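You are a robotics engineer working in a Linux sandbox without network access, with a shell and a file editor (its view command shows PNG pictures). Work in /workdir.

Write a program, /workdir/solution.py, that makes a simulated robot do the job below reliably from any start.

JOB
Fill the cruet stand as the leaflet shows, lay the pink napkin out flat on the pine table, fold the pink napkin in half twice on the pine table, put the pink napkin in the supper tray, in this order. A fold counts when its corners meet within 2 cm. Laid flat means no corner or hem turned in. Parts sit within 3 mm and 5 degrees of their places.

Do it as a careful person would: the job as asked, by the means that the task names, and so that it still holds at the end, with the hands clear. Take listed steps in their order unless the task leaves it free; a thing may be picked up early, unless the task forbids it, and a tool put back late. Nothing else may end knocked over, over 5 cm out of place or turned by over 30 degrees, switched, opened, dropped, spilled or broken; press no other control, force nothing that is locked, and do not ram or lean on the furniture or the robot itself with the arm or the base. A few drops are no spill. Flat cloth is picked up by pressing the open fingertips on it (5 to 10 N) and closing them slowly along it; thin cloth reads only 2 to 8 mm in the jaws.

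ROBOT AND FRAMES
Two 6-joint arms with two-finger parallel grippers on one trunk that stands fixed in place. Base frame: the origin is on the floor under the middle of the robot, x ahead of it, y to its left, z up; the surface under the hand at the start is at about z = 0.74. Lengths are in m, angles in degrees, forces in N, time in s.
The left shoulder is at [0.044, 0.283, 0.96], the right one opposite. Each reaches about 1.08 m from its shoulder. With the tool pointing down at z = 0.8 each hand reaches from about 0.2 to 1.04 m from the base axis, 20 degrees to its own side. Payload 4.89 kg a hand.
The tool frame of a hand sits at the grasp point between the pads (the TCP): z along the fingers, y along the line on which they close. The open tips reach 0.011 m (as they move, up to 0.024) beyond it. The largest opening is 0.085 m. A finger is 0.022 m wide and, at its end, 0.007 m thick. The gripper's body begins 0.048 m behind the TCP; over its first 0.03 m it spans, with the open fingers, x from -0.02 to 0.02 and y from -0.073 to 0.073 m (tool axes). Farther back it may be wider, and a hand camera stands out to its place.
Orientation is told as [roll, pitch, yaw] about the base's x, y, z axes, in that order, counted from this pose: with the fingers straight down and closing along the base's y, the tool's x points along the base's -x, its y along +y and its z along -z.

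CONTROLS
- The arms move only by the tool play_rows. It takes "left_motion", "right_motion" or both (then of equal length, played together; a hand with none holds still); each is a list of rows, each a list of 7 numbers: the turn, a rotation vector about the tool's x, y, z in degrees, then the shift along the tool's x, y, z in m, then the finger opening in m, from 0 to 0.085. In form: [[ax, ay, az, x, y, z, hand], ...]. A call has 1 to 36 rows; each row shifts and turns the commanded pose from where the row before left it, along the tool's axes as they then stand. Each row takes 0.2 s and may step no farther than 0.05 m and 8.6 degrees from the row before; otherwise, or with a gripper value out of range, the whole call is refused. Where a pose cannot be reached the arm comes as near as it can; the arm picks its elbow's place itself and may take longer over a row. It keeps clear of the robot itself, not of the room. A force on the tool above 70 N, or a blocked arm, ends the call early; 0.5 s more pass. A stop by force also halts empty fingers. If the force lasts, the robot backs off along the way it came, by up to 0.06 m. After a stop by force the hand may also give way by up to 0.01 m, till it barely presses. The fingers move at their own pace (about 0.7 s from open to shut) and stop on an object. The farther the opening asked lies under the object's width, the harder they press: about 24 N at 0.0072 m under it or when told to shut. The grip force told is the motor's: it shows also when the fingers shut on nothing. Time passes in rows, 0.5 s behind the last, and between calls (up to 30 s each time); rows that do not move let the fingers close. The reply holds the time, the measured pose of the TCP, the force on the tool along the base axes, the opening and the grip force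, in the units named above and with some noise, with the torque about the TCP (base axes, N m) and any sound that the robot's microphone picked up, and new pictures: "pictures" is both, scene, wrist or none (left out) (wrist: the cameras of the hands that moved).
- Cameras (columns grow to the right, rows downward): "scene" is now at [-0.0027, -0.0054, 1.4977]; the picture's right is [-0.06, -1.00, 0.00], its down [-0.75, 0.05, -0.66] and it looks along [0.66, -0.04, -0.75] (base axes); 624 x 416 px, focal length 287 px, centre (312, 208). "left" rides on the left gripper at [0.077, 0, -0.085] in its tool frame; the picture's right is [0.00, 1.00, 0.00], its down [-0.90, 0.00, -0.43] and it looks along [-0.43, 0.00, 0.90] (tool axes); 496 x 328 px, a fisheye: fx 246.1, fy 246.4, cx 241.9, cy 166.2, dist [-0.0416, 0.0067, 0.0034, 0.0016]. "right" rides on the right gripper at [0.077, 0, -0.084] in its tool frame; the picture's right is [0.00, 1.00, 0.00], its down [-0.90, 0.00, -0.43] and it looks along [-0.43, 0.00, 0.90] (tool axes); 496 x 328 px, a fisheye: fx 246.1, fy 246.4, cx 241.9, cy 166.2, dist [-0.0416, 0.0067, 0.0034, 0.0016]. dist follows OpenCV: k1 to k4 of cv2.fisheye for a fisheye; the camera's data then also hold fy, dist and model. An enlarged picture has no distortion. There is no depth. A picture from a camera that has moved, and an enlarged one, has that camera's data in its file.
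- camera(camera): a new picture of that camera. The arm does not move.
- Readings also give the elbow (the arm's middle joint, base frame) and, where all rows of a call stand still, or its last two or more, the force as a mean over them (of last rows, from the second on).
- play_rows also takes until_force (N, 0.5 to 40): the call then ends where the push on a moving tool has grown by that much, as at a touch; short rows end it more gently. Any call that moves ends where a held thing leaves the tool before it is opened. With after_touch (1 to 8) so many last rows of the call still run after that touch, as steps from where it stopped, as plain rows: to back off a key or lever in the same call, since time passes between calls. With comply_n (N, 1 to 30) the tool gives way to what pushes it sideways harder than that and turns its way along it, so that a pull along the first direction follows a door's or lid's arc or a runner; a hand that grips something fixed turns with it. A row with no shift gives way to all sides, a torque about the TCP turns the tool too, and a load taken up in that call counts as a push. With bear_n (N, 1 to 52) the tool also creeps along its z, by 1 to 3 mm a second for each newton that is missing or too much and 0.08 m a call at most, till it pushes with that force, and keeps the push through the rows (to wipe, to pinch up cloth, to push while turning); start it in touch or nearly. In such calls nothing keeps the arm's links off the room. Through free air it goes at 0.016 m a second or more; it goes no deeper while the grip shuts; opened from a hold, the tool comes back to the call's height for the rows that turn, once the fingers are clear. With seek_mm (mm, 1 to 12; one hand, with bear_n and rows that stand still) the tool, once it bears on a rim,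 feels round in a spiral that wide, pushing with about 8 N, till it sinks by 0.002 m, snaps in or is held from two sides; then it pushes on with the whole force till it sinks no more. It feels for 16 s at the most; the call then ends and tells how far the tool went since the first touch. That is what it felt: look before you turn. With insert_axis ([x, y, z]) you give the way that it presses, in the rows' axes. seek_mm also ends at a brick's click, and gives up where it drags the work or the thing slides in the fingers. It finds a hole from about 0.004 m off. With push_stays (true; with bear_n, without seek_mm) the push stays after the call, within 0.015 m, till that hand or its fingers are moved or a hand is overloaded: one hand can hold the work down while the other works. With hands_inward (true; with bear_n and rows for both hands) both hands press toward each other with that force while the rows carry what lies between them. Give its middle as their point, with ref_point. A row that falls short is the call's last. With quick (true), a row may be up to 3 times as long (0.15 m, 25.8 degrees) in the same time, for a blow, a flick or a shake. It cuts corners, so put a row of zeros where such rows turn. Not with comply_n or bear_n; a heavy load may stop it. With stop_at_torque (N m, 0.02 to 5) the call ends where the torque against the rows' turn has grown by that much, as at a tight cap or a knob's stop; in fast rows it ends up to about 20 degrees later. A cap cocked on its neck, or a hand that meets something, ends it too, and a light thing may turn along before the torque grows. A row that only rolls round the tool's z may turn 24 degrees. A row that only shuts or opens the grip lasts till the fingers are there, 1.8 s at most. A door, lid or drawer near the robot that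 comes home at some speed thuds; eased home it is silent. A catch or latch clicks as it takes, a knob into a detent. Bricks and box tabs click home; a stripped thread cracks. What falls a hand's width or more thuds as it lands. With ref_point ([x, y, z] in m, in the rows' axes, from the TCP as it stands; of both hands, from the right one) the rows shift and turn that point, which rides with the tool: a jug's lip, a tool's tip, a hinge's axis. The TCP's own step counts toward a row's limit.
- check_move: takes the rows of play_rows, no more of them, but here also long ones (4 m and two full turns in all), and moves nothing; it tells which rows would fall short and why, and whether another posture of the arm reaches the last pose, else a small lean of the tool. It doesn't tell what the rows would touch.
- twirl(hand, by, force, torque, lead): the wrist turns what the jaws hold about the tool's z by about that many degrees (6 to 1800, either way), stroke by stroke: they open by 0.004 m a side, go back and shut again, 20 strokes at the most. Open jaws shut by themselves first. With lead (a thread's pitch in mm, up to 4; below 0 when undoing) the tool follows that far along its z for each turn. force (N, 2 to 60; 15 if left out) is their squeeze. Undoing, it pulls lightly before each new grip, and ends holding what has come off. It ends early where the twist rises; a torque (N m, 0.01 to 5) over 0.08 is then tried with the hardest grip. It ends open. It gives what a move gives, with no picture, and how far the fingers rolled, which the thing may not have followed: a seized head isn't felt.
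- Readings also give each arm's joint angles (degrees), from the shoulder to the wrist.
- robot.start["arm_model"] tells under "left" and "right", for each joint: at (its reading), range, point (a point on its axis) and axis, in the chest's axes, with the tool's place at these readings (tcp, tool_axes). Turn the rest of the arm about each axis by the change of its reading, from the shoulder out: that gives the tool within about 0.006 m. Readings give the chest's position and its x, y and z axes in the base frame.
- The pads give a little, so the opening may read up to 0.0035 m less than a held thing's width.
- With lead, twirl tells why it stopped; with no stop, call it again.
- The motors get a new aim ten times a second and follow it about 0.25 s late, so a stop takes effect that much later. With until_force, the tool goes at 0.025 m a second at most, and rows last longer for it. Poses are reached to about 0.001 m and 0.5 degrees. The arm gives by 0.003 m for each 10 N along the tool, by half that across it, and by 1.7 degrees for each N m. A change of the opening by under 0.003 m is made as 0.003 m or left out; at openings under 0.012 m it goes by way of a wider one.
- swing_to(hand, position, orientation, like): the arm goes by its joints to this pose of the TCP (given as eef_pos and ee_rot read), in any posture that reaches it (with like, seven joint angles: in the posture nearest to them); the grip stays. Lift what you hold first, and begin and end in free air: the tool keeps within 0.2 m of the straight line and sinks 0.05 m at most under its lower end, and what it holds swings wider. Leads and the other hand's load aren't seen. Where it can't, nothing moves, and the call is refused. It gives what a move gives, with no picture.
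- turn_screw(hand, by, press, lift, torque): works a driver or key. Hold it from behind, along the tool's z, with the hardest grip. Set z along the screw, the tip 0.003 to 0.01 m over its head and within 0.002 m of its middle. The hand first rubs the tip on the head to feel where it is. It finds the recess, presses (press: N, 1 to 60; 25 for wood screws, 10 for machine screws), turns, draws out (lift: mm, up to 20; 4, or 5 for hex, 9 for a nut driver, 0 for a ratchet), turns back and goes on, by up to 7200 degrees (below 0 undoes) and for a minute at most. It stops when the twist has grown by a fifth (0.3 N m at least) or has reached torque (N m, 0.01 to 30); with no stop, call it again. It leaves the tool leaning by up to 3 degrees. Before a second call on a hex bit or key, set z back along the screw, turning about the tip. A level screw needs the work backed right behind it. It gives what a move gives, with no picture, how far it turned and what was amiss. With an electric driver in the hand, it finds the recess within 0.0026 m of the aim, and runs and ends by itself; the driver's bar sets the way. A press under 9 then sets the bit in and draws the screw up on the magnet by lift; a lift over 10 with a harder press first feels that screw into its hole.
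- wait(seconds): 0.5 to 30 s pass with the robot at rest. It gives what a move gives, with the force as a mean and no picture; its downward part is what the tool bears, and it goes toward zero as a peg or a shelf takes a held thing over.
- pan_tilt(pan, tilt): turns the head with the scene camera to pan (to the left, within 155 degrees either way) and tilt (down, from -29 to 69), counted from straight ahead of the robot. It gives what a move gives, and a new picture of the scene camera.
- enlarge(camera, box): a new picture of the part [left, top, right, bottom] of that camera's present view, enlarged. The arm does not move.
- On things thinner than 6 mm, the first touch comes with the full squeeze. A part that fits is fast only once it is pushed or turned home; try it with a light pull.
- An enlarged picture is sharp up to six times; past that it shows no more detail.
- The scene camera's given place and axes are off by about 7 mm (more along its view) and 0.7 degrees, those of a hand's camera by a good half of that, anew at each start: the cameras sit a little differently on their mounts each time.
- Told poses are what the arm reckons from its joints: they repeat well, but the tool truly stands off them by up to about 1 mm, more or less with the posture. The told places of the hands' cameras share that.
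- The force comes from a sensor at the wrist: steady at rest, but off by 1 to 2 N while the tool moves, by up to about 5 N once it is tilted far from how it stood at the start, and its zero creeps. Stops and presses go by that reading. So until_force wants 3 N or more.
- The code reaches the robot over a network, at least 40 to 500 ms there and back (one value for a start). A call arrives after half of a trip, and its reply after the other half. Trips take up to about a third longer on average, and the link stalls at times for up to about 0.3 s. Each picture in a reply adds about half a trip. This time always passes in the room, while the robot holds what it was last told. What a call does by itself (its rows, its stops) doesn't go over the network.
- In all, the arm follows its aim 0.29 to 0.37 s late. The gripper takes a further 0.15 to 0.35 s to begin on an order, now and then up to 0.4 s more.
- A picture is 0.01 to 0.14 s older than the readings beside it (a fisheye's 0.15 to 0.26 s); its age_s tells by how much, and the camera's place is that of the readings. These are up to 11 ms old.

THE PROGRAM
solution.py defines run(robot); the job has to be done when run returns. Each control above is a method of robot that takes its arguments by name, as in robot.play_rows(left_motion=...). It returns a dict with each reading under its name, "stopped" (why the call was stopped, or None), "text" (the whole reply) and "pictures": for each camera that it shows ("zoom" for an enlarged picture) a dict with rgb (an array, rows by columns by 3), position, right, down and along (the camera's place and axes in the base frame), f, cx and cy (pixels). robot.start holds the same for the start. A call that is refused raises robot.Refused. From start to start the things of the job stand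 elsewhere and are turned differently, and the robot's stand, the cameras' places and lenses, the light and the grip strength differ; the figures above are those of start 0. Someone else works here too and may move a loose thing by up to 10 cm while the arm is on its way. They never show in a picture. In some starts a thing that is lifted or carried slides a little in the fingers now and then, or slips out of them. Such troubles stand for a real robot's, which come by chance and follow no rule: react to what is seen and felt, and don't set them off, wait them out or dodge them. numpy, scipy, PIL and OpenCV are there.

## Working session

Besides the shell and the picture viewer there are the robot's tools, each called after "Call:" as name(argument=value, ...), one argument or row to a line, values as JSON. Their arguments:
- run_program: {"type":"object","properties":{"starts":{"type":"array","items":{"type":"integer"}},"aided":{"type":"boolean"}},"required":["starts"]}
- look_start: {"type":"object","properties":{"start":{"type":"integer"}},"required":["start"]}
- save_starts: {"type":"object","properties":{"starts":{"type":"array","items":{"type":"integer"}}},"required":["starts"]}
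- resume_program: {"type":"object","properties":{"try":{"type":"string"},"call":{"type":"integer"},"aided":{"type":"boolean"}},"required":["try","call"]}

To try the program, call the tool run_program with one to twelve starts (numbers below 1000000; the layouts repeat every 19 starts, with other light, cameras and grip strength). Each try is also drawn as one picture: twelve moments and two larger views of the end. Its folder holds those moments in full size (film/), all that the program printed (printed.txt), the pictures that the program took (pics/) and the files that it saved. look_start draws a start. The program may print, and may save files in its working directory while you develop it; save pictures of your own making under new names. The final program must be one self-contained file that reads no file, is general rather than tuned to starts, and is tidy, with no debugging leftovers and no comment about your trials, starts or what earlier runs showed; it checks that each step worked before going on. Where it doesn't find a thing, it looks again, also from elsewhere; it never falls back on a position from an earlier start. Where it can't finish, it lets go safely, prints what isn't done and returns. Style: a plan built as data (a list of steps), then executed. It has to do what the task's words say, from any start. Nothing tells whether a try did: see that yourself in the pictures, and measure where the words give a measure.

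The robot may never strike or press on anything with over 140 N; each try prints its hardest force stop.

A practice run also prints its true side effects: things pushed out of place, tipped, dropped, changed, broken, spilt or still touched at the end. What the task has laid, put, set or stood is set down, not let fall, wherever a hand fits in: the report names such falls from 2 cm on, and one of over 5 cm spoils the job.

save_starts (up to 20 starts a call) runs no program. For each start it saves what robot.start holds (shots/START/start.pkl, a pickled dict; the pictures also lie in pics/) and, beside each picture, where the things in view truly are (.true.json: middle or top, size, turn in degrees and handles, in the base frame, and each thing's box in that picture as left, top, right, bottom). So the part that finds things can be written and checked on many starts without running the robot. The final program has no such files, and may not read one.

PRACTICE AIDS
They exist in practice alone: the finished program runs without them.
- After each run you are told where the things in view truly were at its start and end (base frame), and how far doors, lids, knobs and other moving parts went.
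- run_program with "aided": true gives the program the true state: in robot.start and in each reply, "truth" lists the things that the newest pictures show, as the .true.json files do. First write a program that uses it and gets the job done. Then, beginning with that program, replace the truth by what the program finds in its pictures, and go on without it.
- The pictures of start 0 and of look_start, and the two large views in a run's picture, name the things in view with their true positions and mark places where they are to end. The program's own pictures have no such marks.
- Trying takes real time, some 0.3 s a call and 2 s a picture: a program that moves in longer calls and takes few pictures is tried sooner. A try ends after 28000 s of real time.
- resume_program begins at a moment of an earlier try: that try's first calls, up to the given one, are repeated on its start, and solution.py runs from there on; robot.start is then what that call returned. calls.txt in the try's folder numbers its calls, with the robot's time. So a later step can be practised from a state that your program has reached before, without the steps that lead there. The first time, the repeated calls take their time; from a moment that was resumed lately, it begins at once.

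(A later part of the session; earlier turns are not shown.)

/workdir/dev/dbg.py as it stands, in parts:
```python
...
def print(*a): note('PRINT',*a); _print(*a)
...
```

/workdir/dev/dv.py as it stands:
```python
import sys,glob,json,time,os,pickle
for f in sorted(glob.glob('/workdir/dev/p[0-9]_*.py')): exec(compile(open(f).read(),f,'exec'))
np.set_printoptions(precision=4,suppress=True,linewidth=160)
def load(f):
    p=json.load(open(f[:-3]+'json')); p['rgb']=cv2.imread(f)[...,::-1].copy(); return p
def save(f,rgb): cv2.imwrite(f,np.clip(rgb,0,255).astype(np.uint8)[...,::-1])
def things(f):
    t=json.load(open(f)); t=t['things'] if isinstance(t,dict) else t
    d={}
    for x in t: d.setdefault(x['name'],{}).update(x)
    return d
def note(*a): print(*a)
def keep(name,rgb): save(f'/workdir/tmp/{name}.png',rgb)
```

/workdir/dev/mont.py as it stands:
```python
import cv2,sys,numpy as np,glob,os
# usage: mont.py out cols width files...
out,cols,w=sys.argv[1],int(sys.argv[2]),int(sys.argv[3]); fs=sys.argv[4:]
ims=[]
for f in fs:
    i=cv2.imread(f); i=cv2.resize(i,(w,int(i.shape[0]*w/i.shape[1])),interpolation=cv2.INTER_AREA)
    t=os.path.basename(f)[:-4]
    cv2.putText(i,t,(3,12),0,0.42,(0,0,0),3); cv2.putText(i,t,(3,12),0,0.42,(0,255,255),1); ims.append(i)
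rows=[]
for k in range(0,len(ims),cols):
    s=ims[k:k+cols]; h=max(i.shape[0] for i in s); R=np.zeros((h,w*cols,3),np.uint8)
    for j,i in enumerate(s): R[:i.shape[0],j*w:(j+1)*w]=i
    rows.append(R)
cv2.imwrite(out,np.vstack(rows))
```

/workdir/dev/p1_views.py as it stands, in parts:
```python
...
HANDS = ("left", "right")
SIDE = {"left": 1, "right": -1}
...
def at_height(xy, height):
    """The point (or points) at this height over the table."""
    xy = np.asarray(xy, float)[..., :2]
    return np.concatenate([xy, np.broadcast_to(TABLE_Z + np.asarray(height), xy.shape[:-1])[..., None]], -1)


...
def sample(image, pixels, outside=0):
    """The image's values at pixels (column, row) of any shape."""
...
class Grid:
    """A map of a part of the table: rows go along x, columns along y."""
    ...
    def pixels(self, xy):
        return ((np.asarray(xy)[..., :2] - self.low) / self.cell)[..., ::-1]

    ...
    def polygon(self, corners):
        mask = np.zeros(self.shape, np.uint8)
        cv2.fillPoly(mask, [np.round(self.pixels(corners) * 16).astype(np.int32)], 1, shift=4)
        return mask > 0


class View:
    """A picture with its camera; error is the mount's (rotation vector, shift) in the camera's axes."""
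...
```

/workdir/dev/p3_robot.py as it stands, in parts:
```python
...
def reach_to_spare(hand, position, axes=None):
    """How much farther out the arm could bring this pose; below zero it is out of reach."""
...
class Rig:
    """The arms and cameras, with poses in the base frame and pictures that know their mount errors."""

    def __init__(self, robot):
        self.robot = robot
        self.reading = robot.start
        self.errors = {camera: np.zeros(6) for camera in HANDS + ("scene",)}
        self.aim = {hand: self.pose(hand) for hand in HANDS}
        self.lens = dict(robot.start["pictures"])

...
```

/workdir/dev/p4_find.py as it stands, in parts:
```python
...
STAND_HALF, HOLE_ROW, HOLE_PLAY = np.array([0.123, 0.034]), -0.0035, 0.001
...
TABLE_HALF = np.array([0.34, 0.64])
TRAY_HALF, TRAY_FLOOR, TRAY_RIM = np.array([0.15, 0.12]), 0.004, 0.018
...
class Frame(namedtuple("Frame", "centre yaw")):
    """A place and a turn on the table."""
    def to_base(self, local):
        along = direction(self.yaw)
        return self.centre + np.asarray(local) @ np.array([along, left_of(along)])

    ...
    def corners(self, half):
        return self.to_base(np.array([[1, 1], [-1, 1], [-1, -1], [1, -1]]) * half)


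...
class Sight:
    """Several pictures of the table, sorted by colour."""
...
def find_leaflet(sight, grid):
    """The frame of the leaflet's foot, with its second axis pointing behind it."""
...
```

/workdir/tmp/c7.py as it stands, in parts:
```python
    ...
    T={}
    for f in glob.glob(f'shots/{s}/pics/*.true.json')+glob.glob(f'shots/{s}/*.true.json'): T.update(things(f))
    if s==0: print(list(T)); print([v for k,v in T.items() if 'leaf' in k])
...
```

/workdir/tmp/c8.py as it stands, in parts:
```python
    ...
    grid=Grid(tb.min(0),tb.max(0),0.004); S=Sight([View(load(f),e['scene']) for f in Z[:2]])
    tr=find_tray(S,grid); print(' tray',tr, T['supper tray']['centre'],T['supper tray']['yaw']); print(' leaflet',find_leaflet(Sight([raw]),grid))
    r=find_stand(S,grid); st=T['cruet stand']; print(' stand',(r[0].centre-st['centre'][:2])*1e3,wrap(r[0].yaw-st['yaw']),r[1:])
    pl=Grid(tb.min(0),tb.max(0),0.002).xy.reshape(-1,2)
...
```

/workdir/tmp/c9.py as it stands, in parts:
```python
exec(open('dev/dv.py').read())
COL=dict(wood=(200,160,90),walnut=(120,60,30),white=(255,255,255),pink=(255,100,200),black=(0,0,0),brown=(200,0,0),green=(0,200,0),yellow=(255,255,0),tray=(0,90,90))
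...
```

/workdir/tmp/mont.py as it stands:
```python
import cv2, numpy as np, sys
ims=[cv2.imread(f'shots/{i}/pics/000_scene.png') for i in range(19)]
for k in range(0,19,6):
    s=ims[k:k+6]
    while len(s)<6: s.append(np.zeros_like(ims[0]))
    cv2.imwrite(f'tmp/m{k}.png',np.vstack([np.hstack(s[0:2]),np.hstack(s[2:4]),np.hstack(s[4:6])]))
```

```bash
cd /workdir; cat runs/007_start0/log.txt; head -32 runs/007_start1/log.txt; sed -n 1,75p runs/007_start1/moves.txt | cut -c1-220 | sed -n '1,22p;45,75p'
```

```text
[30 96s sim59] look salt pot [0.5178 0.1432 0.74  ] 0.9737
[35 110s sim70] grip salt pot 0.0317 23.9
[36 112s sim70] held salt pot [0.5184 0.1434 0.74  ] 0.8652 [-0.0009 -0.0003  0.0484]
[40 128s sim78] review salt pot [ 0.9357 -1.1641 -0.9682] 0.9176
[41 130s sim78] hole salt pot [0.8169 0.0518 0.748 ] 98.5 0.7554
[44 139s sim82] review salt pot [ 1.2082 -1.7165 -0.9885] 0.8824
[45 141s sim82] hole salt pot [0.8167 0.0519 0.748 ] 98.27 0.8129
[48 154s sim90]   stop stopped in row 11 (left hand): the force on the tool changed by as much as was asked; the commanded pose now lies on the row's line, as far along as the tool got []
[48 154s sim90] down salt pot stopped in row 11 (left hand): the force on the tool changed by as much as was asked; the commanded pose now lies on the row's line, as far along as the tool got [ 0.0005  0.0001 -0.0005] [ 0.1 -0.8  1.4]
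[53 164s sim97] seated salt pot [-0.0003  0.0003  0.    ] 0.9103
[56 173s sim103] look pepper pot [0.6777 0.0432 0.74  ] 0.9298
[61 188s sim114] grip pepper pot 0.0317 23.3
[62 190s sim114] held pepper pot [0.6781 0.043  0.74  ] 0.8372 [-0.0002 -0.0001  0.0493]
[66 209s sim123] review pepper pot [-0.6341 -0.7801 -1.2654] 0.8391
[67 211s sim123] hole pepper pot [0.8108 0.0968 0.748 ] 98.28 0.8525
[70 219s sim128] review pepper pot [-0.6609 -0.7685 -1.25  ] 0.8391
[71 221s sim128] hole pepper pot [0.8108 0.0966 0.748 ] 98.31 0.7947
[74 232s sim135]   stop stopped in row 11 (left hand): the force on the tool changed by as much as was asked; the commanded pose now lies on the row's line, as far along as the tool got []
[74 232s sim135] down pepper pot stopped in row 11 (left hand): the force on the tool changed by as much as was asked; the commanded pose now lies on the row's line, as far along as the tool got [-0.0001 -0.0001 -0.0001] [-0.4 -0.4  1.2]
[79 239s sim142] seated pepper pot [ 0.0003 -0.0006  0.    ] 0.7949
[82 245s sim147] look vinegar bottle [0.5466 0.2685 0.74  ] 0.875
[87 254s sim157] grip vinegar bottle 0.0187 24.5
[88 255s sim157] held vinegar bottle [0.5469 0.2691 0.74  ] 0.8584 [ 0.0003 -0.0008  0.09  ]
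[92 268s sim164] review vinegar bottle [ 0.5975 -0.1034 -0.6584] 0.5398
[93 269s sim164] hole vinegar bottle [0.8029 0.1436 0.748 ] 97.89 0.7308
[96 275s sim168] review vinegar bottle [ 0.2941  0.1242 -0.3213] 0.7699
[97 277s sim168] hole vinegar bottle [0.8025 0.1438 0.748 ] 97.55 0.7802
[100 287s sim176]   stop stopped in row 11 (left hand): the force on the tool changed by as much as was asked; the commanded pose now lies on the row's line, as far along as the tool got []
[100 287s sim176] down vinegar bottle stopped in row 11 (left hand): the force on the tool changed by as much as was asked; the commanded pose now lies on the row's line, as far along as the tool got [ 0.0004 -0.0001 -0.0001] [-0.3  0.   0.5]
[105 297s sim182] seated vinegar bottle [ 0.0002 -0.0006  0.    ] 0.9074
[108 303s sim187] look oil bottle [0.7032 0.3002 0.74  ] 0.9583
[113 313s sim196] grip oil bottle 0.0185 23.5
[114 315s sim196] held oil bottle [0.7032 0.3002 0.74  ] 0.8393 [ 0.0009 -0.0011  0.0905]
[118 328s sim203] review oil bottle [ 0.9109  0.3799 -0.6347] 0.8684
[119 331s sim203] hole oil bottle [0.7963 0.1935 0.748 ] 98.22 0.9107
[122 339s sim208] review oil bottle [ 0.6923  0.3462 -0.6109] 0.8772
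[123 341s sim208] hole oil bottle [0.7964 0.1929 0.748 ] 97.79 0.8243
[126 352s sim215]   stop stopped in row 11 (left hand): the force on the tool changed by as much as was asked; the commanded pose now lies on the row's line, as far along as the tool got []
[126 352s sim215] down oil bottle stopped in row 11 (left hand): the force on the tool changed by as much as was asked; the commanded pose now lies on the row's line, as far along as the tool got [ 0.0008 -0.0001  0.0001] [-0.2 -0.3  0.9]
[131 362s sim222] seated oil bottle [ 0.0002 -0.0008  0.    ] 0.8981
[134 367s sim227] look mustard pot [0.6223 0.155  0.74  ] 0.9386
[139 381s sim239] grip mustard pot 0.04 24.7
[140 383s sim239] held mustard pot [0.6228 0.1544 0.74  ] 0.9744 [-0.0014 -0.0005  0.0402]
[144 396s sim246] review mustard pot [-0.9994  0.6462 -0.4226] 0.9359
[145 399s sim246] hole mustard pot [0.7898 0.2442 0.748 ] 99 0.7632
[148 407s sim251] review mustard pot [-0.9655  0.7511 -0.4253] 0.8861
[149 409s sim251] hole mustard pot [0.7896 0.2445 0.748 ] 99.57 0.6596
[152 421s sim258]   stop stopped in row 11 (left hand): the force on the tool changed by as much as was asked; the commanded pose now lies on the row's line, as far along as the tool got []
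[152 421s sim258] down mustard pot stopped in row 11 (left hand): the force on the tool changed by as much as was asked; the commanded pose now lies on the row's line, as far along as the tool got [ 0.0004  0.0004 -0.0004] [-0.5 -0.6  1.1]
[157 430s sim265] seated mustard pot [0.0004 0.0006 0.    ] 0.9231
[160 437s sim271] look mustard lid [0.7292 0.3927 0.74  ] 0.9833
[165 449s sim282] grip mustard lid 0.0141 23.7
[166 450s sim282] held mustard lid [0.7293 0.3922 0.74  ] 0.7778 [-0.0001 -0.0004  0.0371]
[170 468s sim290] review mustard lid [ 0.6644 -0.8527 -0.7206] 0.5556
[171 470s sim290] hole mustard lid [0.7902 0.2452 0.784 ] 99.57 0.9306
[174 478s sim294] review mustard lid [ 1.0229 -1.0414 -1.5794] 0.8056
[175 480s sim294] hole mustard lid [0.7901 0.2453 0.784 ] 99.57 0.913
[178 490s sim301]   stop stopped in row 8 (left hand): the force on the tool changed by as much as was asked; the commanded pose now lies on the row's line, as far along as the tool got []
[178 490s sim301] down mustard lid stopped in row 8 (left hand): the force on the tool changed by as much as was asked; the commanded pose now lies on the row's line, as far along as the tool got [ 0.0004 -0.0001 -0.001 ] [ 0.4 -0.1  1.3]
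[183 501s sim308] seated mustard lid [ 0.0012 -0.0002  0.    ] 0.9667
[185 509s sim315] END
[30 80s sim47] look salt pot [0.8202 0.2011 0.74  ] 0.9561
[35 93s sim56] grip salt pot 0.0317 38.8
[36 94s sim56] held salt pot [0.8205 0.2021 0.74  ] 0.7816 [-0.0008  0.0011  0.0489]
[37 97s sim58]   stop stopped in row 5 (left hand): the held thing left the tool; the commanded pose is now the measured one []
[37 97s sim58] PRINT set the salt pot in its place: stopped in row 5 (left hand): the held thing left the tool; the commanded pose is now the measured one
[46 122s sim73] look salt pot [0.6862 0.0506 0.74  ] 0.2982
[46 122s sim73] PRINT set the salt pot in its place: the salt pot is not where it was
[55 148s sim87] look salt pot [0.6864 0.0508 0.74  ] 0.2895
[55 148s sim87] PRINT set the salt pot in its place: the salt pot is not where it was
[64 171s sim102] look pepper pot [0.6606 0.1019 0.74  ] 0.886
[69 183s sim111] grip pepper pot 0.032 38.9
[70 185s sim111] held pepper pot [0.6606 0.1011 0.74  ] 0.7303 [-0.0007  0.0006  0.0495]
[74 197s sim117] review pepper pot [ 0.8272 -1.3016 -1.1033] 0.8966
[75 198s sim117] hole pepper pot [0.7897 0.4462 0.748 ] 287.4 0.9397
[78 204s sim120] review pepper pot [ 0.7446 -1.1928 -0.9514] 0.8736
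[79 205s sim120] hole pepper pot [0.7896 0.4465 0.748 ] 287.4 0.9592
[82 216s sim126]   stop stopped in row 11 (left hand): the force on the tool changed by as much as was asked; the commanded pose now lies on the row's line, as far along as the tool got []
[82 216s sim126] down pepper pot stopped in row 11 (left hand): the force on the tool changed by as much as was asked; the commanded pose now lies on the row's line, as far along as the tool got [ 0.0003  0.0006 -0.0002] [0.4 0.4 0.7]
[87 224s sim132] seated pepper pot [-0.0002  0.001   0.    ] 0.9359
[90 229s sim136] look vinegar bottle [0.5226 0.1922 0.74  ] 0.9236
[95 236s sim143] grip vinegar bottle 0.0189 38.8
[96 237s sim143] held vinegar bottle [0.5233 0.1932 0.74  ] 0.8571 [-0.0017  0.0003  0.0905]
[100 245s sim149] review vinegar bottle [ 0.3167 -0.193  -0.2464] 0.7946
[101 246s sim149] hole vinegar bottle [0.804  0.4003 0.748 ] 287.5 0.9012
[104 251s sim152] review vinegar bottle [ 0.6703 -0.0578 -0.4073] 0.7054
[105 253s sim152] hole vinegar bottle [0.8039 0.4003 0.748 ] 287.5 0.9205
[108 260s sim158]   stop stopped in row 11 (left hand): the force on the tool changed by as much as was asked; the commanded pose now lies on the row's line, as far along as the tool got []
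[108 260s sim158] down vinegar bottle stopped in row 11 (left hand): the force on the tool changed by as much as was asked; the commanded pose now lies on the row's line, as far along as the tool got [ 0.0003 -0.0002  0.    ] [-0.3  0.6  1.5]
[113 269s sim163] seated vinegar bottle [-0.0004 -0.0009  0.    ] 0.9167
[116 273s sim168] look oil bottle [0.5499 0.1012 0.74  ] 0.9653
[121 281s sim175] grip oil bottle 0.0184 39.1
[122 282s sim175] held oil bottle [0.5503 0.102  0.74  ] 0.7928 [-0.0022 -0.0005  0.0907]
1 t1.6 play_rows left_motion=1 right_motion=1 L [0.599, 0.3675, 1.0601] [0.0, 0.0, 0.0] F[0.0, 0.0, -0.1] w0.0851 g0.0 R [0.5285, -0.1876, 0.9965] [0.0, 0.0, -0.1] F[0.0, -0.1, 0.0] w0.0851 g0.1 
clock: 1.6
left_eef_pos: [0.599, 0.3675, 1.0601]
left_ee_rot: [0.0, 0.0, 0.0]
left_contact_force: [0.0, 0.0, -0.1]
left_mean force: [-0.12, 0.11, -0.21]
left_moment: [-0.01, -0.01, 0.0]
left_gripper_width: 0.0851
left_grip_force: 0.0
left_joint angles: [-8.8, 5.5, 0.0, 96.4, 101.9, 90.0, -8.8]
left_elbow: [0.1021, 0.4189, 1.3831]
right_eef_pos: [0.5285, -0.1876, 0.9965]
right_ee_rot: [0.0, 0.0, -0.1]
right_contact_force: [0.0, -0.1, 0.0]
right_mean force: [0.04, 0.04, -0.07]
right_moment: [0.01, -0.01, 0.0]
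right_gripper_width: 0.0851
right_grip_force: 0.1
right_joint angles: [11.5, 5.6, 0.0, 106.1, 111.6, 90.0, 11.6]
right_elbow: [0.099, -0.4051, 1.383]
left joints allow a turn about the tool's z of: [160.0, -180.0]
right joints allow a turn about the tool's z of: [160.0, -180.0]
20 t23.8 play_rows left_motion=1 right_motion=1 L [0.6096, 0.2879, 0.9496] [-0.2, 9.9, -70.0] F[-0.2, -0.3, -0.1] w0.0851 g0.1 R [0.6103, -0.2533, 0.9499] [-0.1, 10.0, -69.9] F[-0.2, -0.6, -0.6] w0.0851 g0.0 
21 t27.6 play_rows left_motion=15 right_motion=15 L [0.3991, 0.54, 1.0997] [-0.1, 0.0, 0.0] F[0.0, 0.3, 0.4] w0.0851 g0.1 R [0.3997, -0.5405, 1.0999] [-0.1, 0.2, -0.1] F[-0.4, 0.1, -0.4] w0.0851 g0.1 
22 t27.6 enlarge camera=scene box=[56, 117, 273, 284]  
23 t27.6 enlarge camera=scene box=[224, 116, 419, 282]  
24 t27.6 enlarge camera=scene box=[357, 116, 583, 280]  
25 t27.6 enlarge camera=scene box=[64, 121, 275, 287]  
26 t27.6 enlarge camera=scene box=[228, 119, 420, 284]  
27 t27.6 enlarge camera=scene box=[357, 117, 582, 280]  
28 t45.7 play_rows left_motion=18 L [0.8206, 0.1995, 0.8949] [0.0, 0.1, 0.0] F[0.2, -0.3, 1.0] w0.0704 g0.1 
29 t46.8 wait seconds=0.5 L [0.8204, 0.1993, 0.8947] [0.0, 0.1, 0.0] F[0.0, 0.1, 0.9] w0.0704 g0.0 R [0.4, -0.5405, 1.0999] [0.0, 0.1, -0.1] F[-0.3, 0.1, -0.3] w0.0851 g0.0 
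30 t46.8 enlarge camera=left box=[184, 98, 300, 211]  
31 t48.5 play_rows left_motion=1 L [0.8195, 0.2012, 0.8944] [0.0, 0.0, 0.0] F[0.1, -0.1, 0.6] w0.0525 g0.1 
32 t49.4 play_rows left_motion=1 L [0.8195, 0.2011, 0.8702] [0.0, 0.1, 0.0] F[-0.2, 0.2, 0.9] w0.0525 g0.1 
33 t53.4 play_rows left_motion=2 until_force=4 L [0.8198, 0.201, 0.7887] [0.0, 0.1, 0.0] F[0.0, 0.3, 1.2] w0.0525 g0.0 
34 t54.9 play_rows left_motion=1 L [0.8198, 0.201, 0.7889] [0.0, 0.1, 0.0] F[-0.3, 0.5, 1.3] w0.0317 g38.8 
35 t55.8 play_rows left_motion=1 L [0.8198, 0.201, 0.7889] [0.0, 0.1, 0.0] F[0.1, 0.6, 1.2] w0.0317 g38.8 
36 t55.8 enlarge camera=left box=[157, 145, 332, 310]  
37 t57.6 play_rows left_motion=5 L [0.8195, 0.2012, 0.909] [0.0, 0.0, 0.0] F[0.0, 0.0, -0.2] w0.0 g30.1 stopped in row 5 (left hand): the held thing left the tool; the commanded pose is now the measured one
38 t59.3 play_rows left_motion=1 right_motion=1 L [0.8196, 0.2012, 0.909] [0.0, 0.1, 0.0] F[0.5, -0.1, 0.0] w0.06 g0.0 R [0.4, -0.5405, 1.0999] [0.0, 0.1, -0.1] F[-0.1, 0.2, -0.3] w0.0605 g0.1 
39 t60.2 play_rows left_motion=1 L [0.8195, 0.2012, 0.9089] [0.0, 0.1, 0.0] F[0.6, -0.3, 0.0] w0.06 g0.1 
40 t64.4 play_rows left_motion=17 L [0.3996, 0.5399, 1.1003] [-0.1, 0.0, 0.0] F[0.3, -0.1, 0.5] w0.06 g0.2 
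41 t64.4 enlarge camera=scene box=[64, 121, 275, 287]  
42 t64.4 enlarge camera=scene box=[228, 119, 420, 284]  
43 t64.4 enlarge camera=scene box=[357, 117, 582, 280]  
44 t71.5 play_rows left_motion=18 L [0.6969, 0.0498, 0.8961] [0.0, 0.1, 0.0] F[0.5, 0.8, 0.9] w0.0701 g0.1 
45 t72.6 wait seconds=0.5 L [0.697, 0.05, 0.896] [0.0, 0.0, 0.0] F[0.2, 0.7, 0.9] w0.0701 g0.1 R [0.4001, -0.5403, 1.0997] [0.0, 0.1, -0.1] F[-0.3, -0.3, -0.3] w0.0605 g0.1 
46 t72.6 enlarge camera=left box=[186, 97, 301, 209]  
47 t73.8 play_rows left_motion=1 right_motion=1 L [0.697, 0.05, 0.896] [0.0, 0.0, 0.0] F[0.3, 0.7, 1.2] w0.06 g0.1 R [0.4002, -0.5403, 1.0997] [0.0, 0.1, -0.1] F[-0.2, -0.1, -0.4] w0.0605 g0.1 
48 t74.8 play_rows left_motion=1 L [0.697, 0.0503, 0.9009] [0.0, 0.0, 0.0] F[0.3, 0.0, 0.2] w0.06 g0.0 
49 t79.1 play_rows left_motion=18 L [0.3995, 0.5397, 1.1003] [-0.1, 0.0, 0.0] F[0.4, 0.1, 0.8] w0.06 g0.0 
50 t79.1 enlarge camera=scene box=[64, 121, 275, 287]  
```

View /workdir/runs/007_start1/film.png

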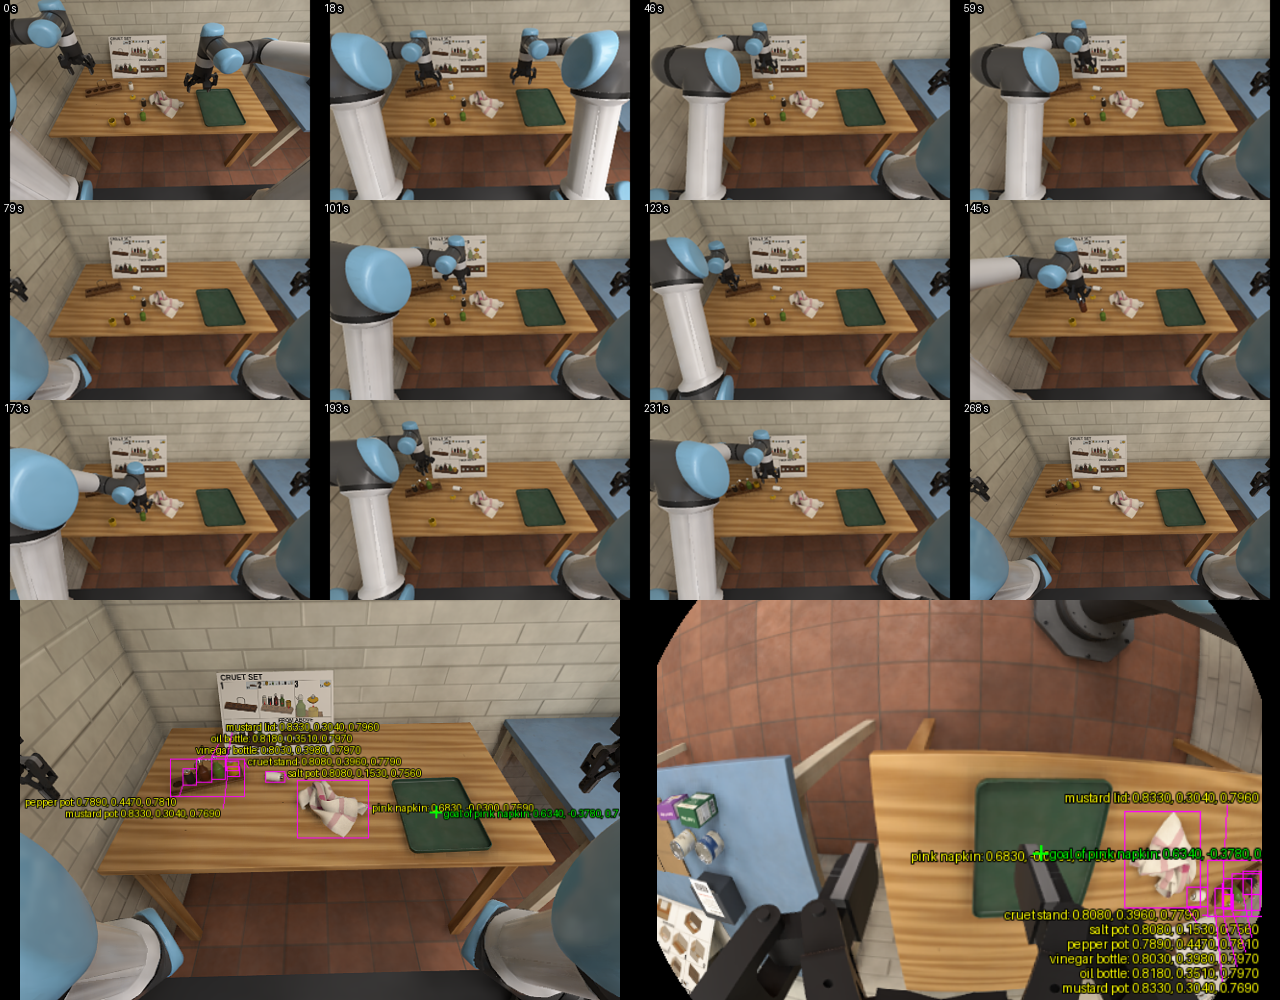

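```bash
cd /workdir; L=""; for s in 0 1 2 3 4 5 6 7 8 9 10 11; do L="$L $(ls runs/004_start$s/pics/*zoom.png | head -1)"; done; python3 dev/mont.py tmp/a.png 4 480 $L; cat dev/e3.py; ls runs/005_start14/pics | head -40
```

```text
def run(robot):
    b=Bot(robot)
    n=thing(robot.start,'pink napkin'); tb=thing(robot.start,'pine table'); edge=tb['top'][0]-0.34
    m=np.array(n['centre']); C=np.array(n['own_corners'])[:,:2]
    mode='A' if round(m[0],3) in (0.682,0.576,0.75) else 'B'; print(mode)
    d=unit(m[:2]-C[3]); p=C[3]+0.022*d
    b.go('right',[m[0]-0.05,m[1]-0.35,0.95],ori(0))
    pinch(b,{'left':(p,ori(wrap90(ang(d))))})
    q=C[2]+0.24*unit(unit(C[3]-C[2])+[0,0.7])
    b.path({'left':[(np.r_[p,0.80],None,None,2),(np.r_[q,0.80],ori(-45),None,6)]},tag='drag')
    n=napkin(b,m); m2=np.array(n['centre']); C=np.array(n['own_corners'])[:,:2]
    d=unit(m2[:2]-C[2]); p2=C[2]+0.015*d
    pinch(b,{'right':(p2,ori(wrap90(ang(d))))})
    napkin(b,m)
    y=m[1]; W=0.128
    def both(x,z,n=1,o=None,w=W): return {'left':([x,y+w,z],ori(-45),o,n),'right':([x,y-w,z],ori(45),o,n)}
    def seq(*s,**k): return b.path({h:[x[h] for x in s] for h in('left','right')},**k)
    seq(both(edge+0.15,0.9,6,w=0.11),both(edge+0.15,1.08,8),tag='lift')
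    napkin(b,[edge+0.15,y,0.95],0.4)
    if mode=='A':
        seq(both(edge+0.38,1.06,8),both(edge+0.34,0.99,4),both(edge+0.12,0.80,12),both(edge+0.06,0.772,4),tag='lay')
    else:
        seq(both(edge-0.06,1.06,8),both(edge-0.06,0.85,8),both(edge+0.0,0.80,4),both(edge+0.26,0.79,10),both(edge+0.29,0.772,3),tag='lay')
    napkin(b,[edge+0.17,y,0.75],0.4)
    b.path({h:[(None,None,0.04,2),(b.pose(h)[0]+[0,0,0.1],None,None,3),([edge+0.1,y+s*0.35,1.0],ori(0),None)] for h,s in(('left',1),('right',-1))})
    napkin(b,[edge+0.17,y,0.75],0.4)
000_left.json
000_left.png
000_right.json
000_right.png
000_scene.json
000_scene.png
007_zoom.json
007_zoom.png
011_zoom.json
011_zoom.png
013_zoom.json
013_zoom.png
016_zoom.json
016_zoom.png
018_zoom.json
018_zoom.png
```

View /workdir/tmp/a.png

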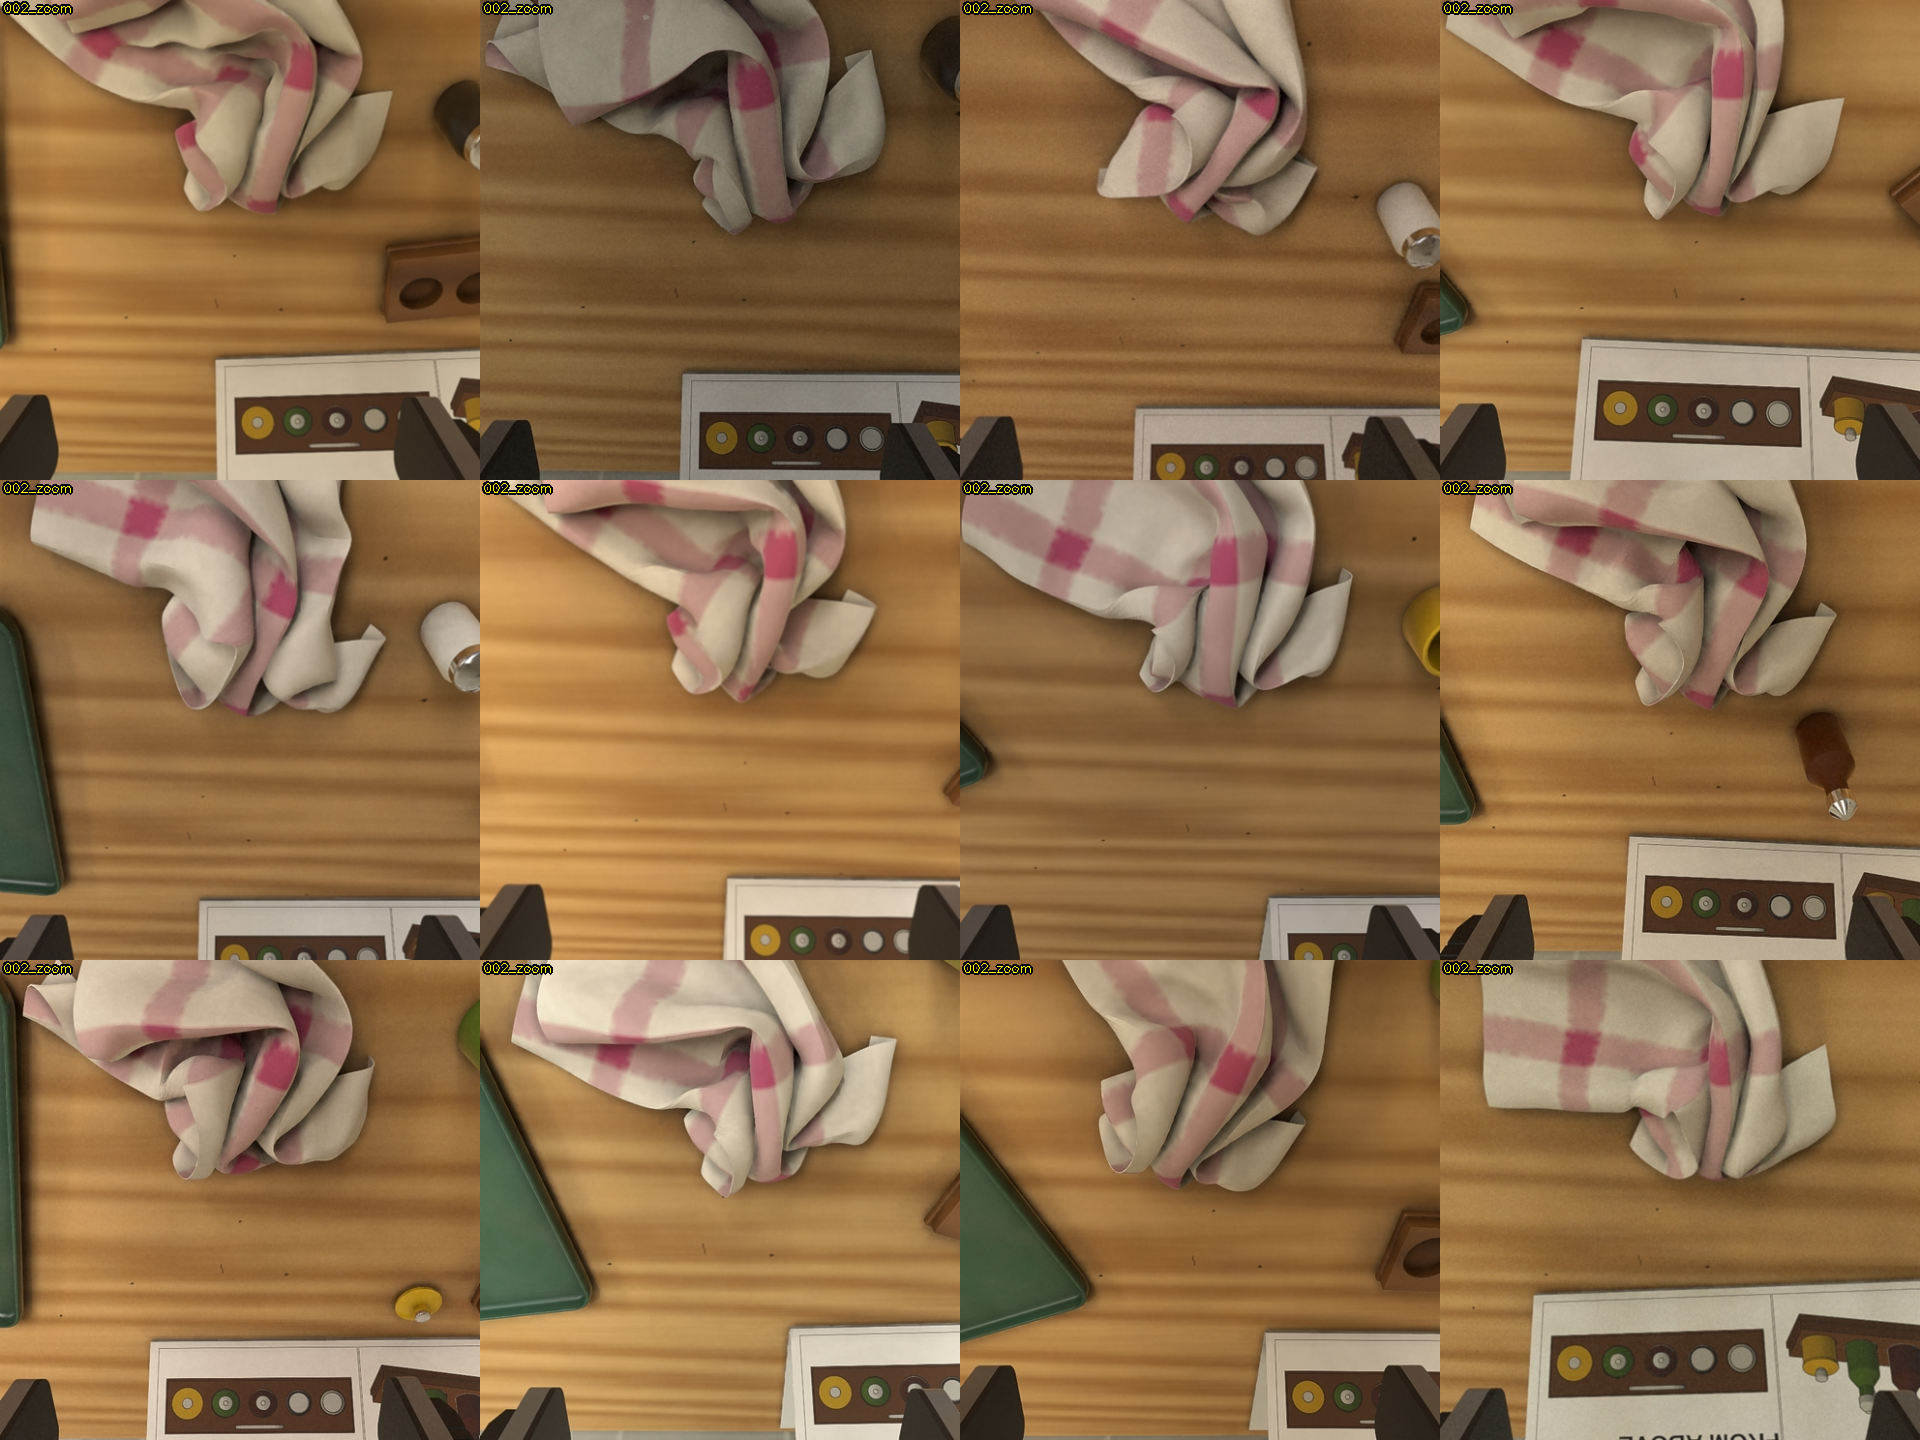

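```bash
cd /workdir; ls runs/004_start0/pics; L=""; for s in 0 1 2 3 4 5 6 7 8 9 10 11; do L="$L $(ls runs/004_start$s/pics/*zoom.png | tail -1)"; done; python3 dev/mont.py tmp/a.png 4 480 $L; python3 dev/mont.py tmp/b.png 5 390 runs/005_start{14,2,3}/pics/*zoom.png
```

```text
000_left.json
000_left.png
000_right.json
000_right.png
000_scene.json
000_scene.png
001_left.json
001_left.png
001_right.json
001_right.png
002_zoom.json
002_zoom.png
005_zoom.json
005_zoom.png
```

View /workdir/tmp/a.png

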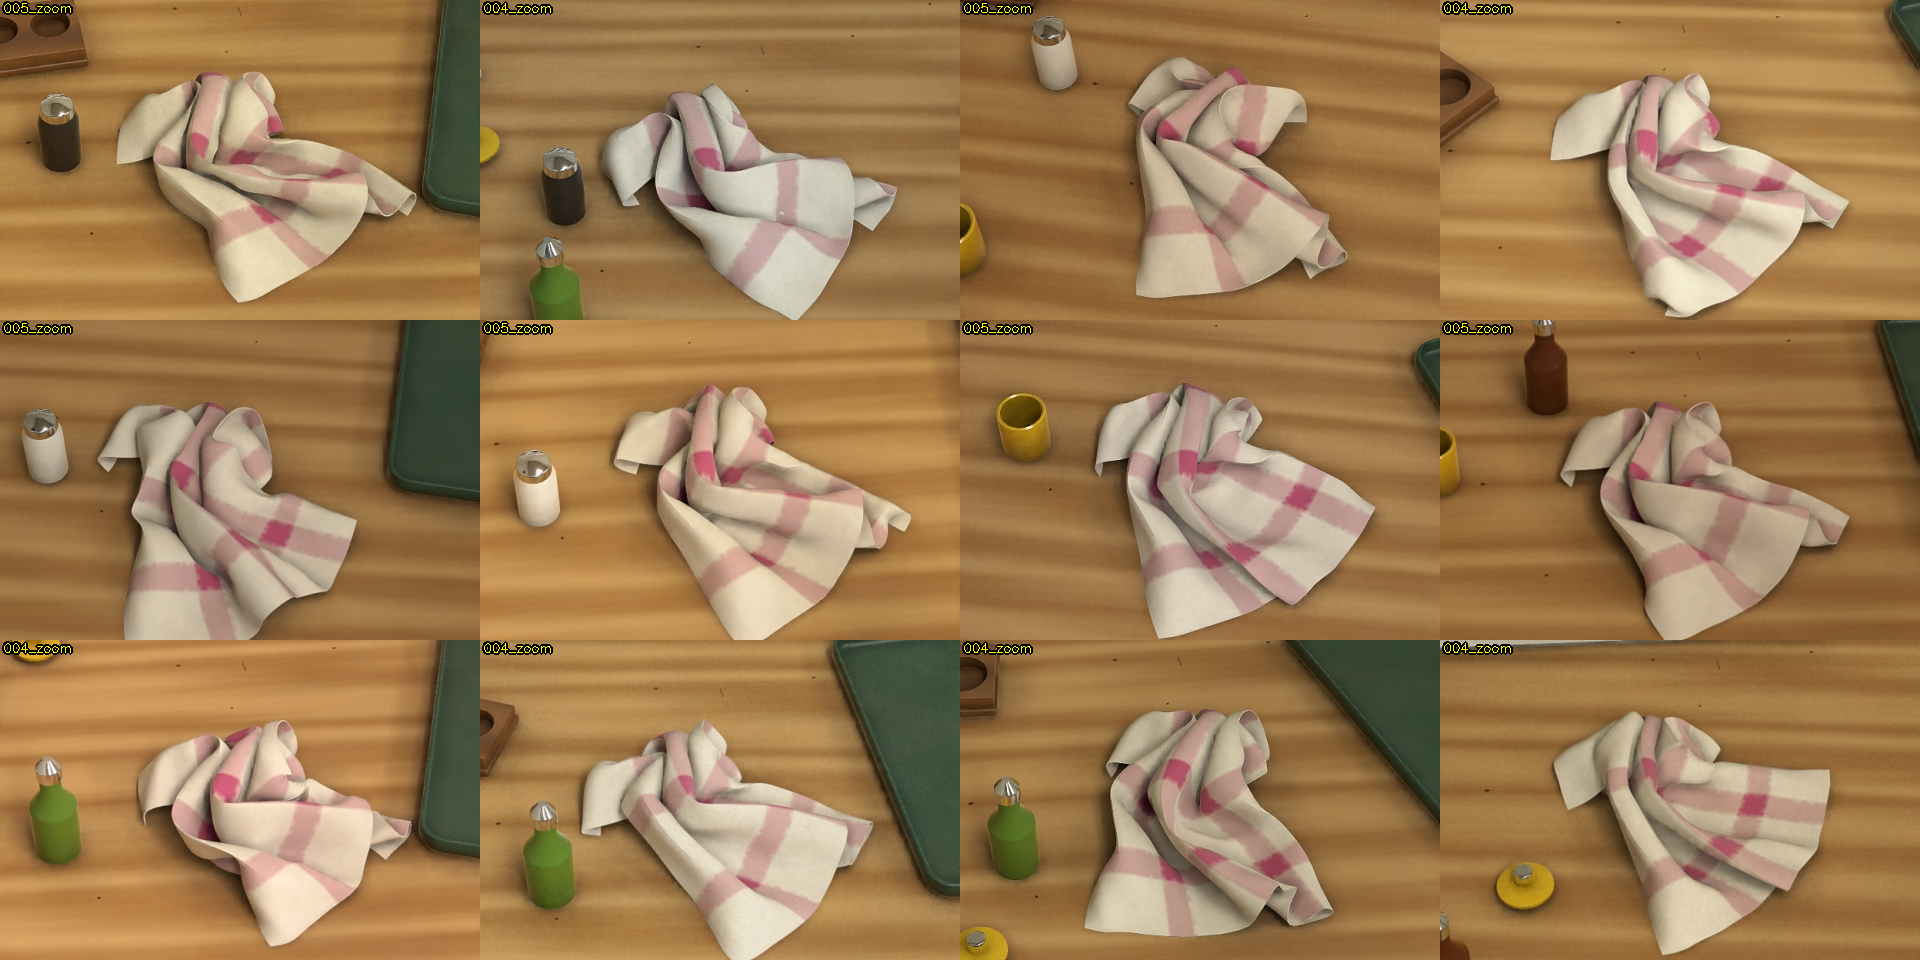

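View /workdir/tmp/b.png

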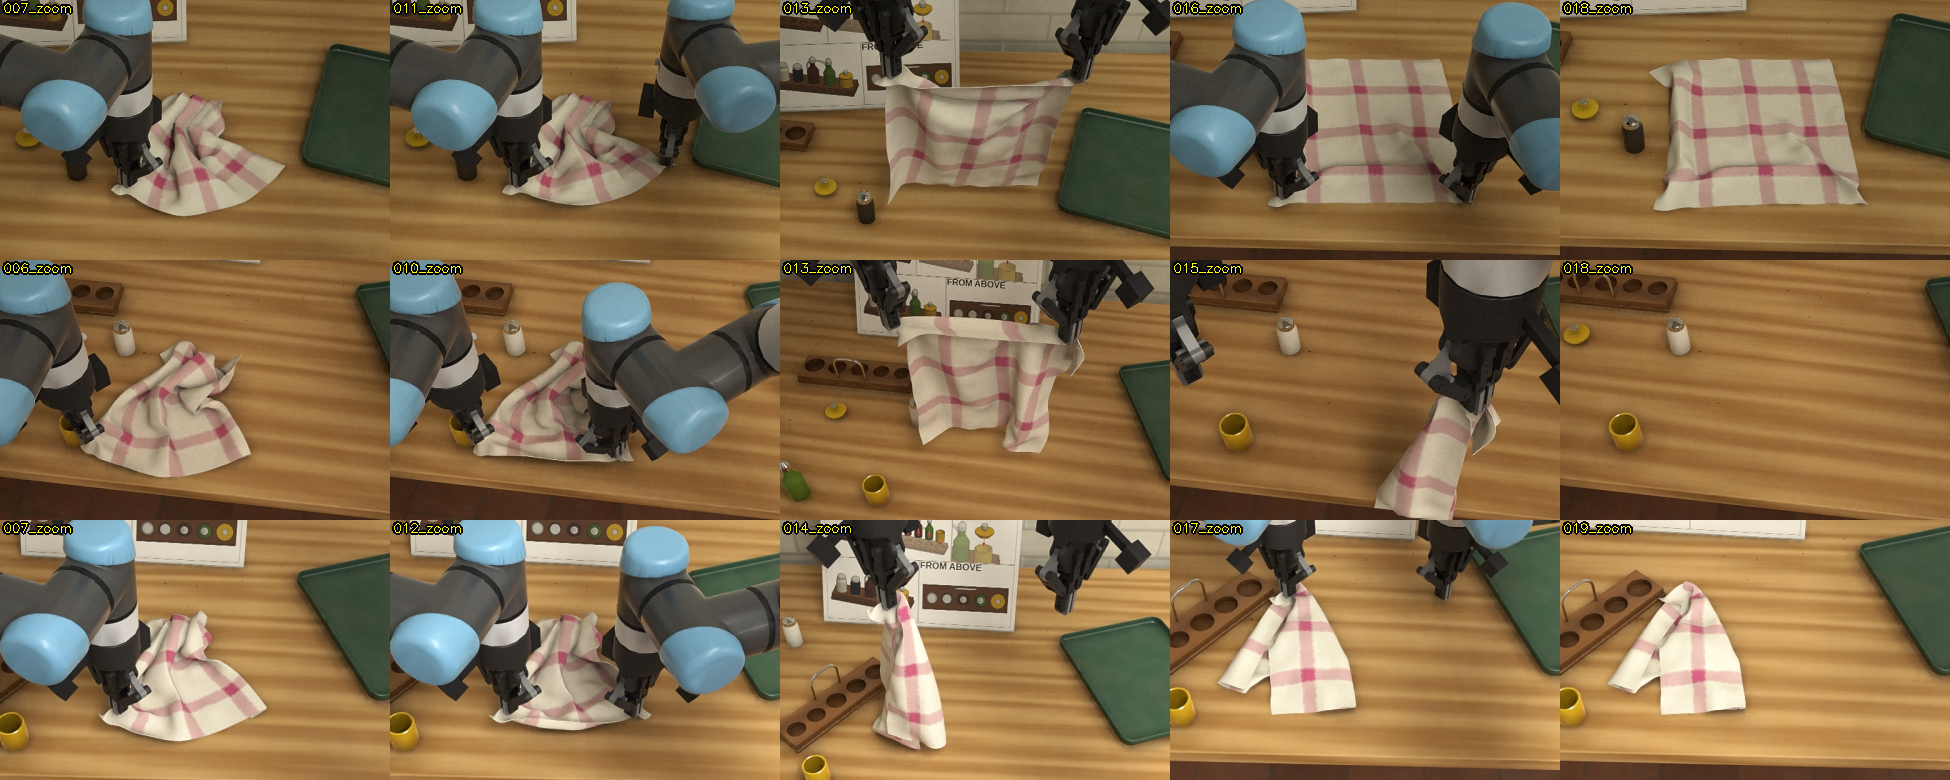

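```bash
cd /workdir; cat > tmp/c10.py <<'E'
exec(open('dev/dv.py').read())
ims=[]
for s in range(19):
    T={}
    for f in glob.glob(f'shots/{s}/pics/*.true.json'): 
        for k,v in things(f).items(): T.setdefault(k,{}).update(v)
    st=pickle.load(open(f'shots/{s}/start.pkl','rb')); v=View(st['pictures']['scene'])
    tb=Frame(np.array(T['pine table']['top'][:2]),0); c=tb.corners(TABLE_HALF); g=Grid(c.min(0)-0.02,c.max(0)+0.02,0.004)
    lf=find_leaflet(Sight([v]),g)
    stand=Frame(np.array(T['cruet stand']['centre'][:2]),T['cruet stand']['yaw']); tray=Frame(np.array(T['supper tray']['centre'][:2]),T['supper tray']['yaw']+90)
    occ=g.polygon(stand.corners(STAND_HALF+0.002))|g.polygon(tray.corners(TRAY_HALF))|~g.polygon(c)
    if lf: occ|=g.polygon(lf.to_base([[-.21,0],[.21,0],[.21,.2],[-.21,.2]]))
    D=ndimage.distance_transform_edt(~occ).astype(np.float32)*0.004
    q=np.linspace(-.15,.15,11); loc=np.array([(a,b) for a in np.r_[q,0.18,0.2] for b in q]); best=(-1,)
    C=g.xy[::2,::2].reshape(-1,2); C=C[(np.abs(C[:,1])<0.25)&(C[:,0]<0.8)]
    for yaw in range(-45,46,5):
        P=C[:,None]+Frame(np.zeros(2),yaw).to_base(loc); m=sample(D,g.pixels(P)).min(1)
        sc=np.minimum(m,0.05)-0.0002*abs(yaw)-0.03*np.abs(C[:,1])-0.02*C[:,0]; k=sc.argmax()
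        if sc[k]>best[0]: best=(sc[k],m[k],Frame(C[k],yaw))
    b=best[2]; r=[reach_to_spare(h,at_height(b.to_base([0.14,0.135*SIDE[h]]),0.03)) for h in HANDS]
    print(s,f'margin {best[1]:.3f}',b,np.round(r,3),lf)
    im=np.dstack([occ*120]*3).astype(np.uint8)+100; im[g.polygon(b.corners(0.15))]=(255,150,200); im=np.ascontiguousarray(im[::-1,::-1]); cv2.putText(im,str(s),(5,20),0,0.6,(255,0,0),2); ims.append(cv2.resize(im,(330,180)))
ims.append(ims[0]*0)
save('tmp/a.png',np.vstack([np.hstack(ims[i:i+5]) for i in range(0,20,5)]))
E
python3 tmp/c10.py
```

```text
0 margin 0.000 Frame(centre=array([ 0.44 , -0.002]), yaw=0) [0.335 0.337] Frame(centre=array([0.912, 0.098]), yaw=-88.0)
1 margin 0.050 Frame(centre=array([0.656, 0.   ]), yaw=0) [0.137 0.137] Frame(centre=array([0.924, 0.14 ]), yaw=-90.0)
2 margin 0.050 Frame(centre=array([0.556, 0.06 ]), yaw=0) [0.253 0.204] Frame(centre=array([0.86 , 0.236]), yaw=-90.0)
3 margin 0.024 Frame(centre=array([ 0.664, -0.062]), yaw=15) [0.155 0.108] Frame(centre=array([0.916, 0.114]), yaw=-92.0)
4 margin 0.043 Frame(centre=array([0.67 , 0.082]), yaw=-10) [0.121 0.124] Frame(centre=array([ 1.062, -0.33 ]), yaw=-92.0)
5 margin 0.050 Frame(centre=array([ 0.572, -0.114]), yaw=-5) [0.146 0.269] Frame(centre=array([0.856, 0.09 ]), yaw=-92.0)
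6 margin 0.050 Frame(centre=array([0.606, 0.084]), yaw=0) [0.212 0.147] Frame(centre=array([0.906, 0.332]), yaw=-90.0)
7 margin 0.050 Frame(centre=array([ 0.706, -0.042]), yaw=0) [0.074 0.103] Frame(centre=array([0.978, 0.074]), yaw=-94.0)
8 margin 0.037 Frame(centre=array([ 0.68 , -0.042]), yaw=-10) [0.068 0.16 ] Frame(centre=array([0.94 , 0.006]), yaw=-90.0)
9 margin 0.000 Frame(centre=array([0.44, 0.  ]), yaw=0) [0.336 0.336] Frame(centre=array([0.92, 0.24]), yaw=-86.0)
10 margin 0.000 Frame(centre=array([ 0.39 , -0.002]), yaw=0) [0.38  0.382] Frame(centre=array([0.89 , 0.166]), yaw=-90.0)Traceback (most recent call last):
  File "/workdir/tmp/c10.py", line 10, in <module>
    stand=Frame(np.array(T['cruet stand']['centre'][:2]),T['cruet stand']['yaw']); tray=Frame(np.array(T['supper tray']['centre'][:2]),T['supper tray']['yaw']+90)
                                                                                                       ~~~~~~~~~~~~~~~~^^^^^^^^^^
KeyError: 'centre'
```

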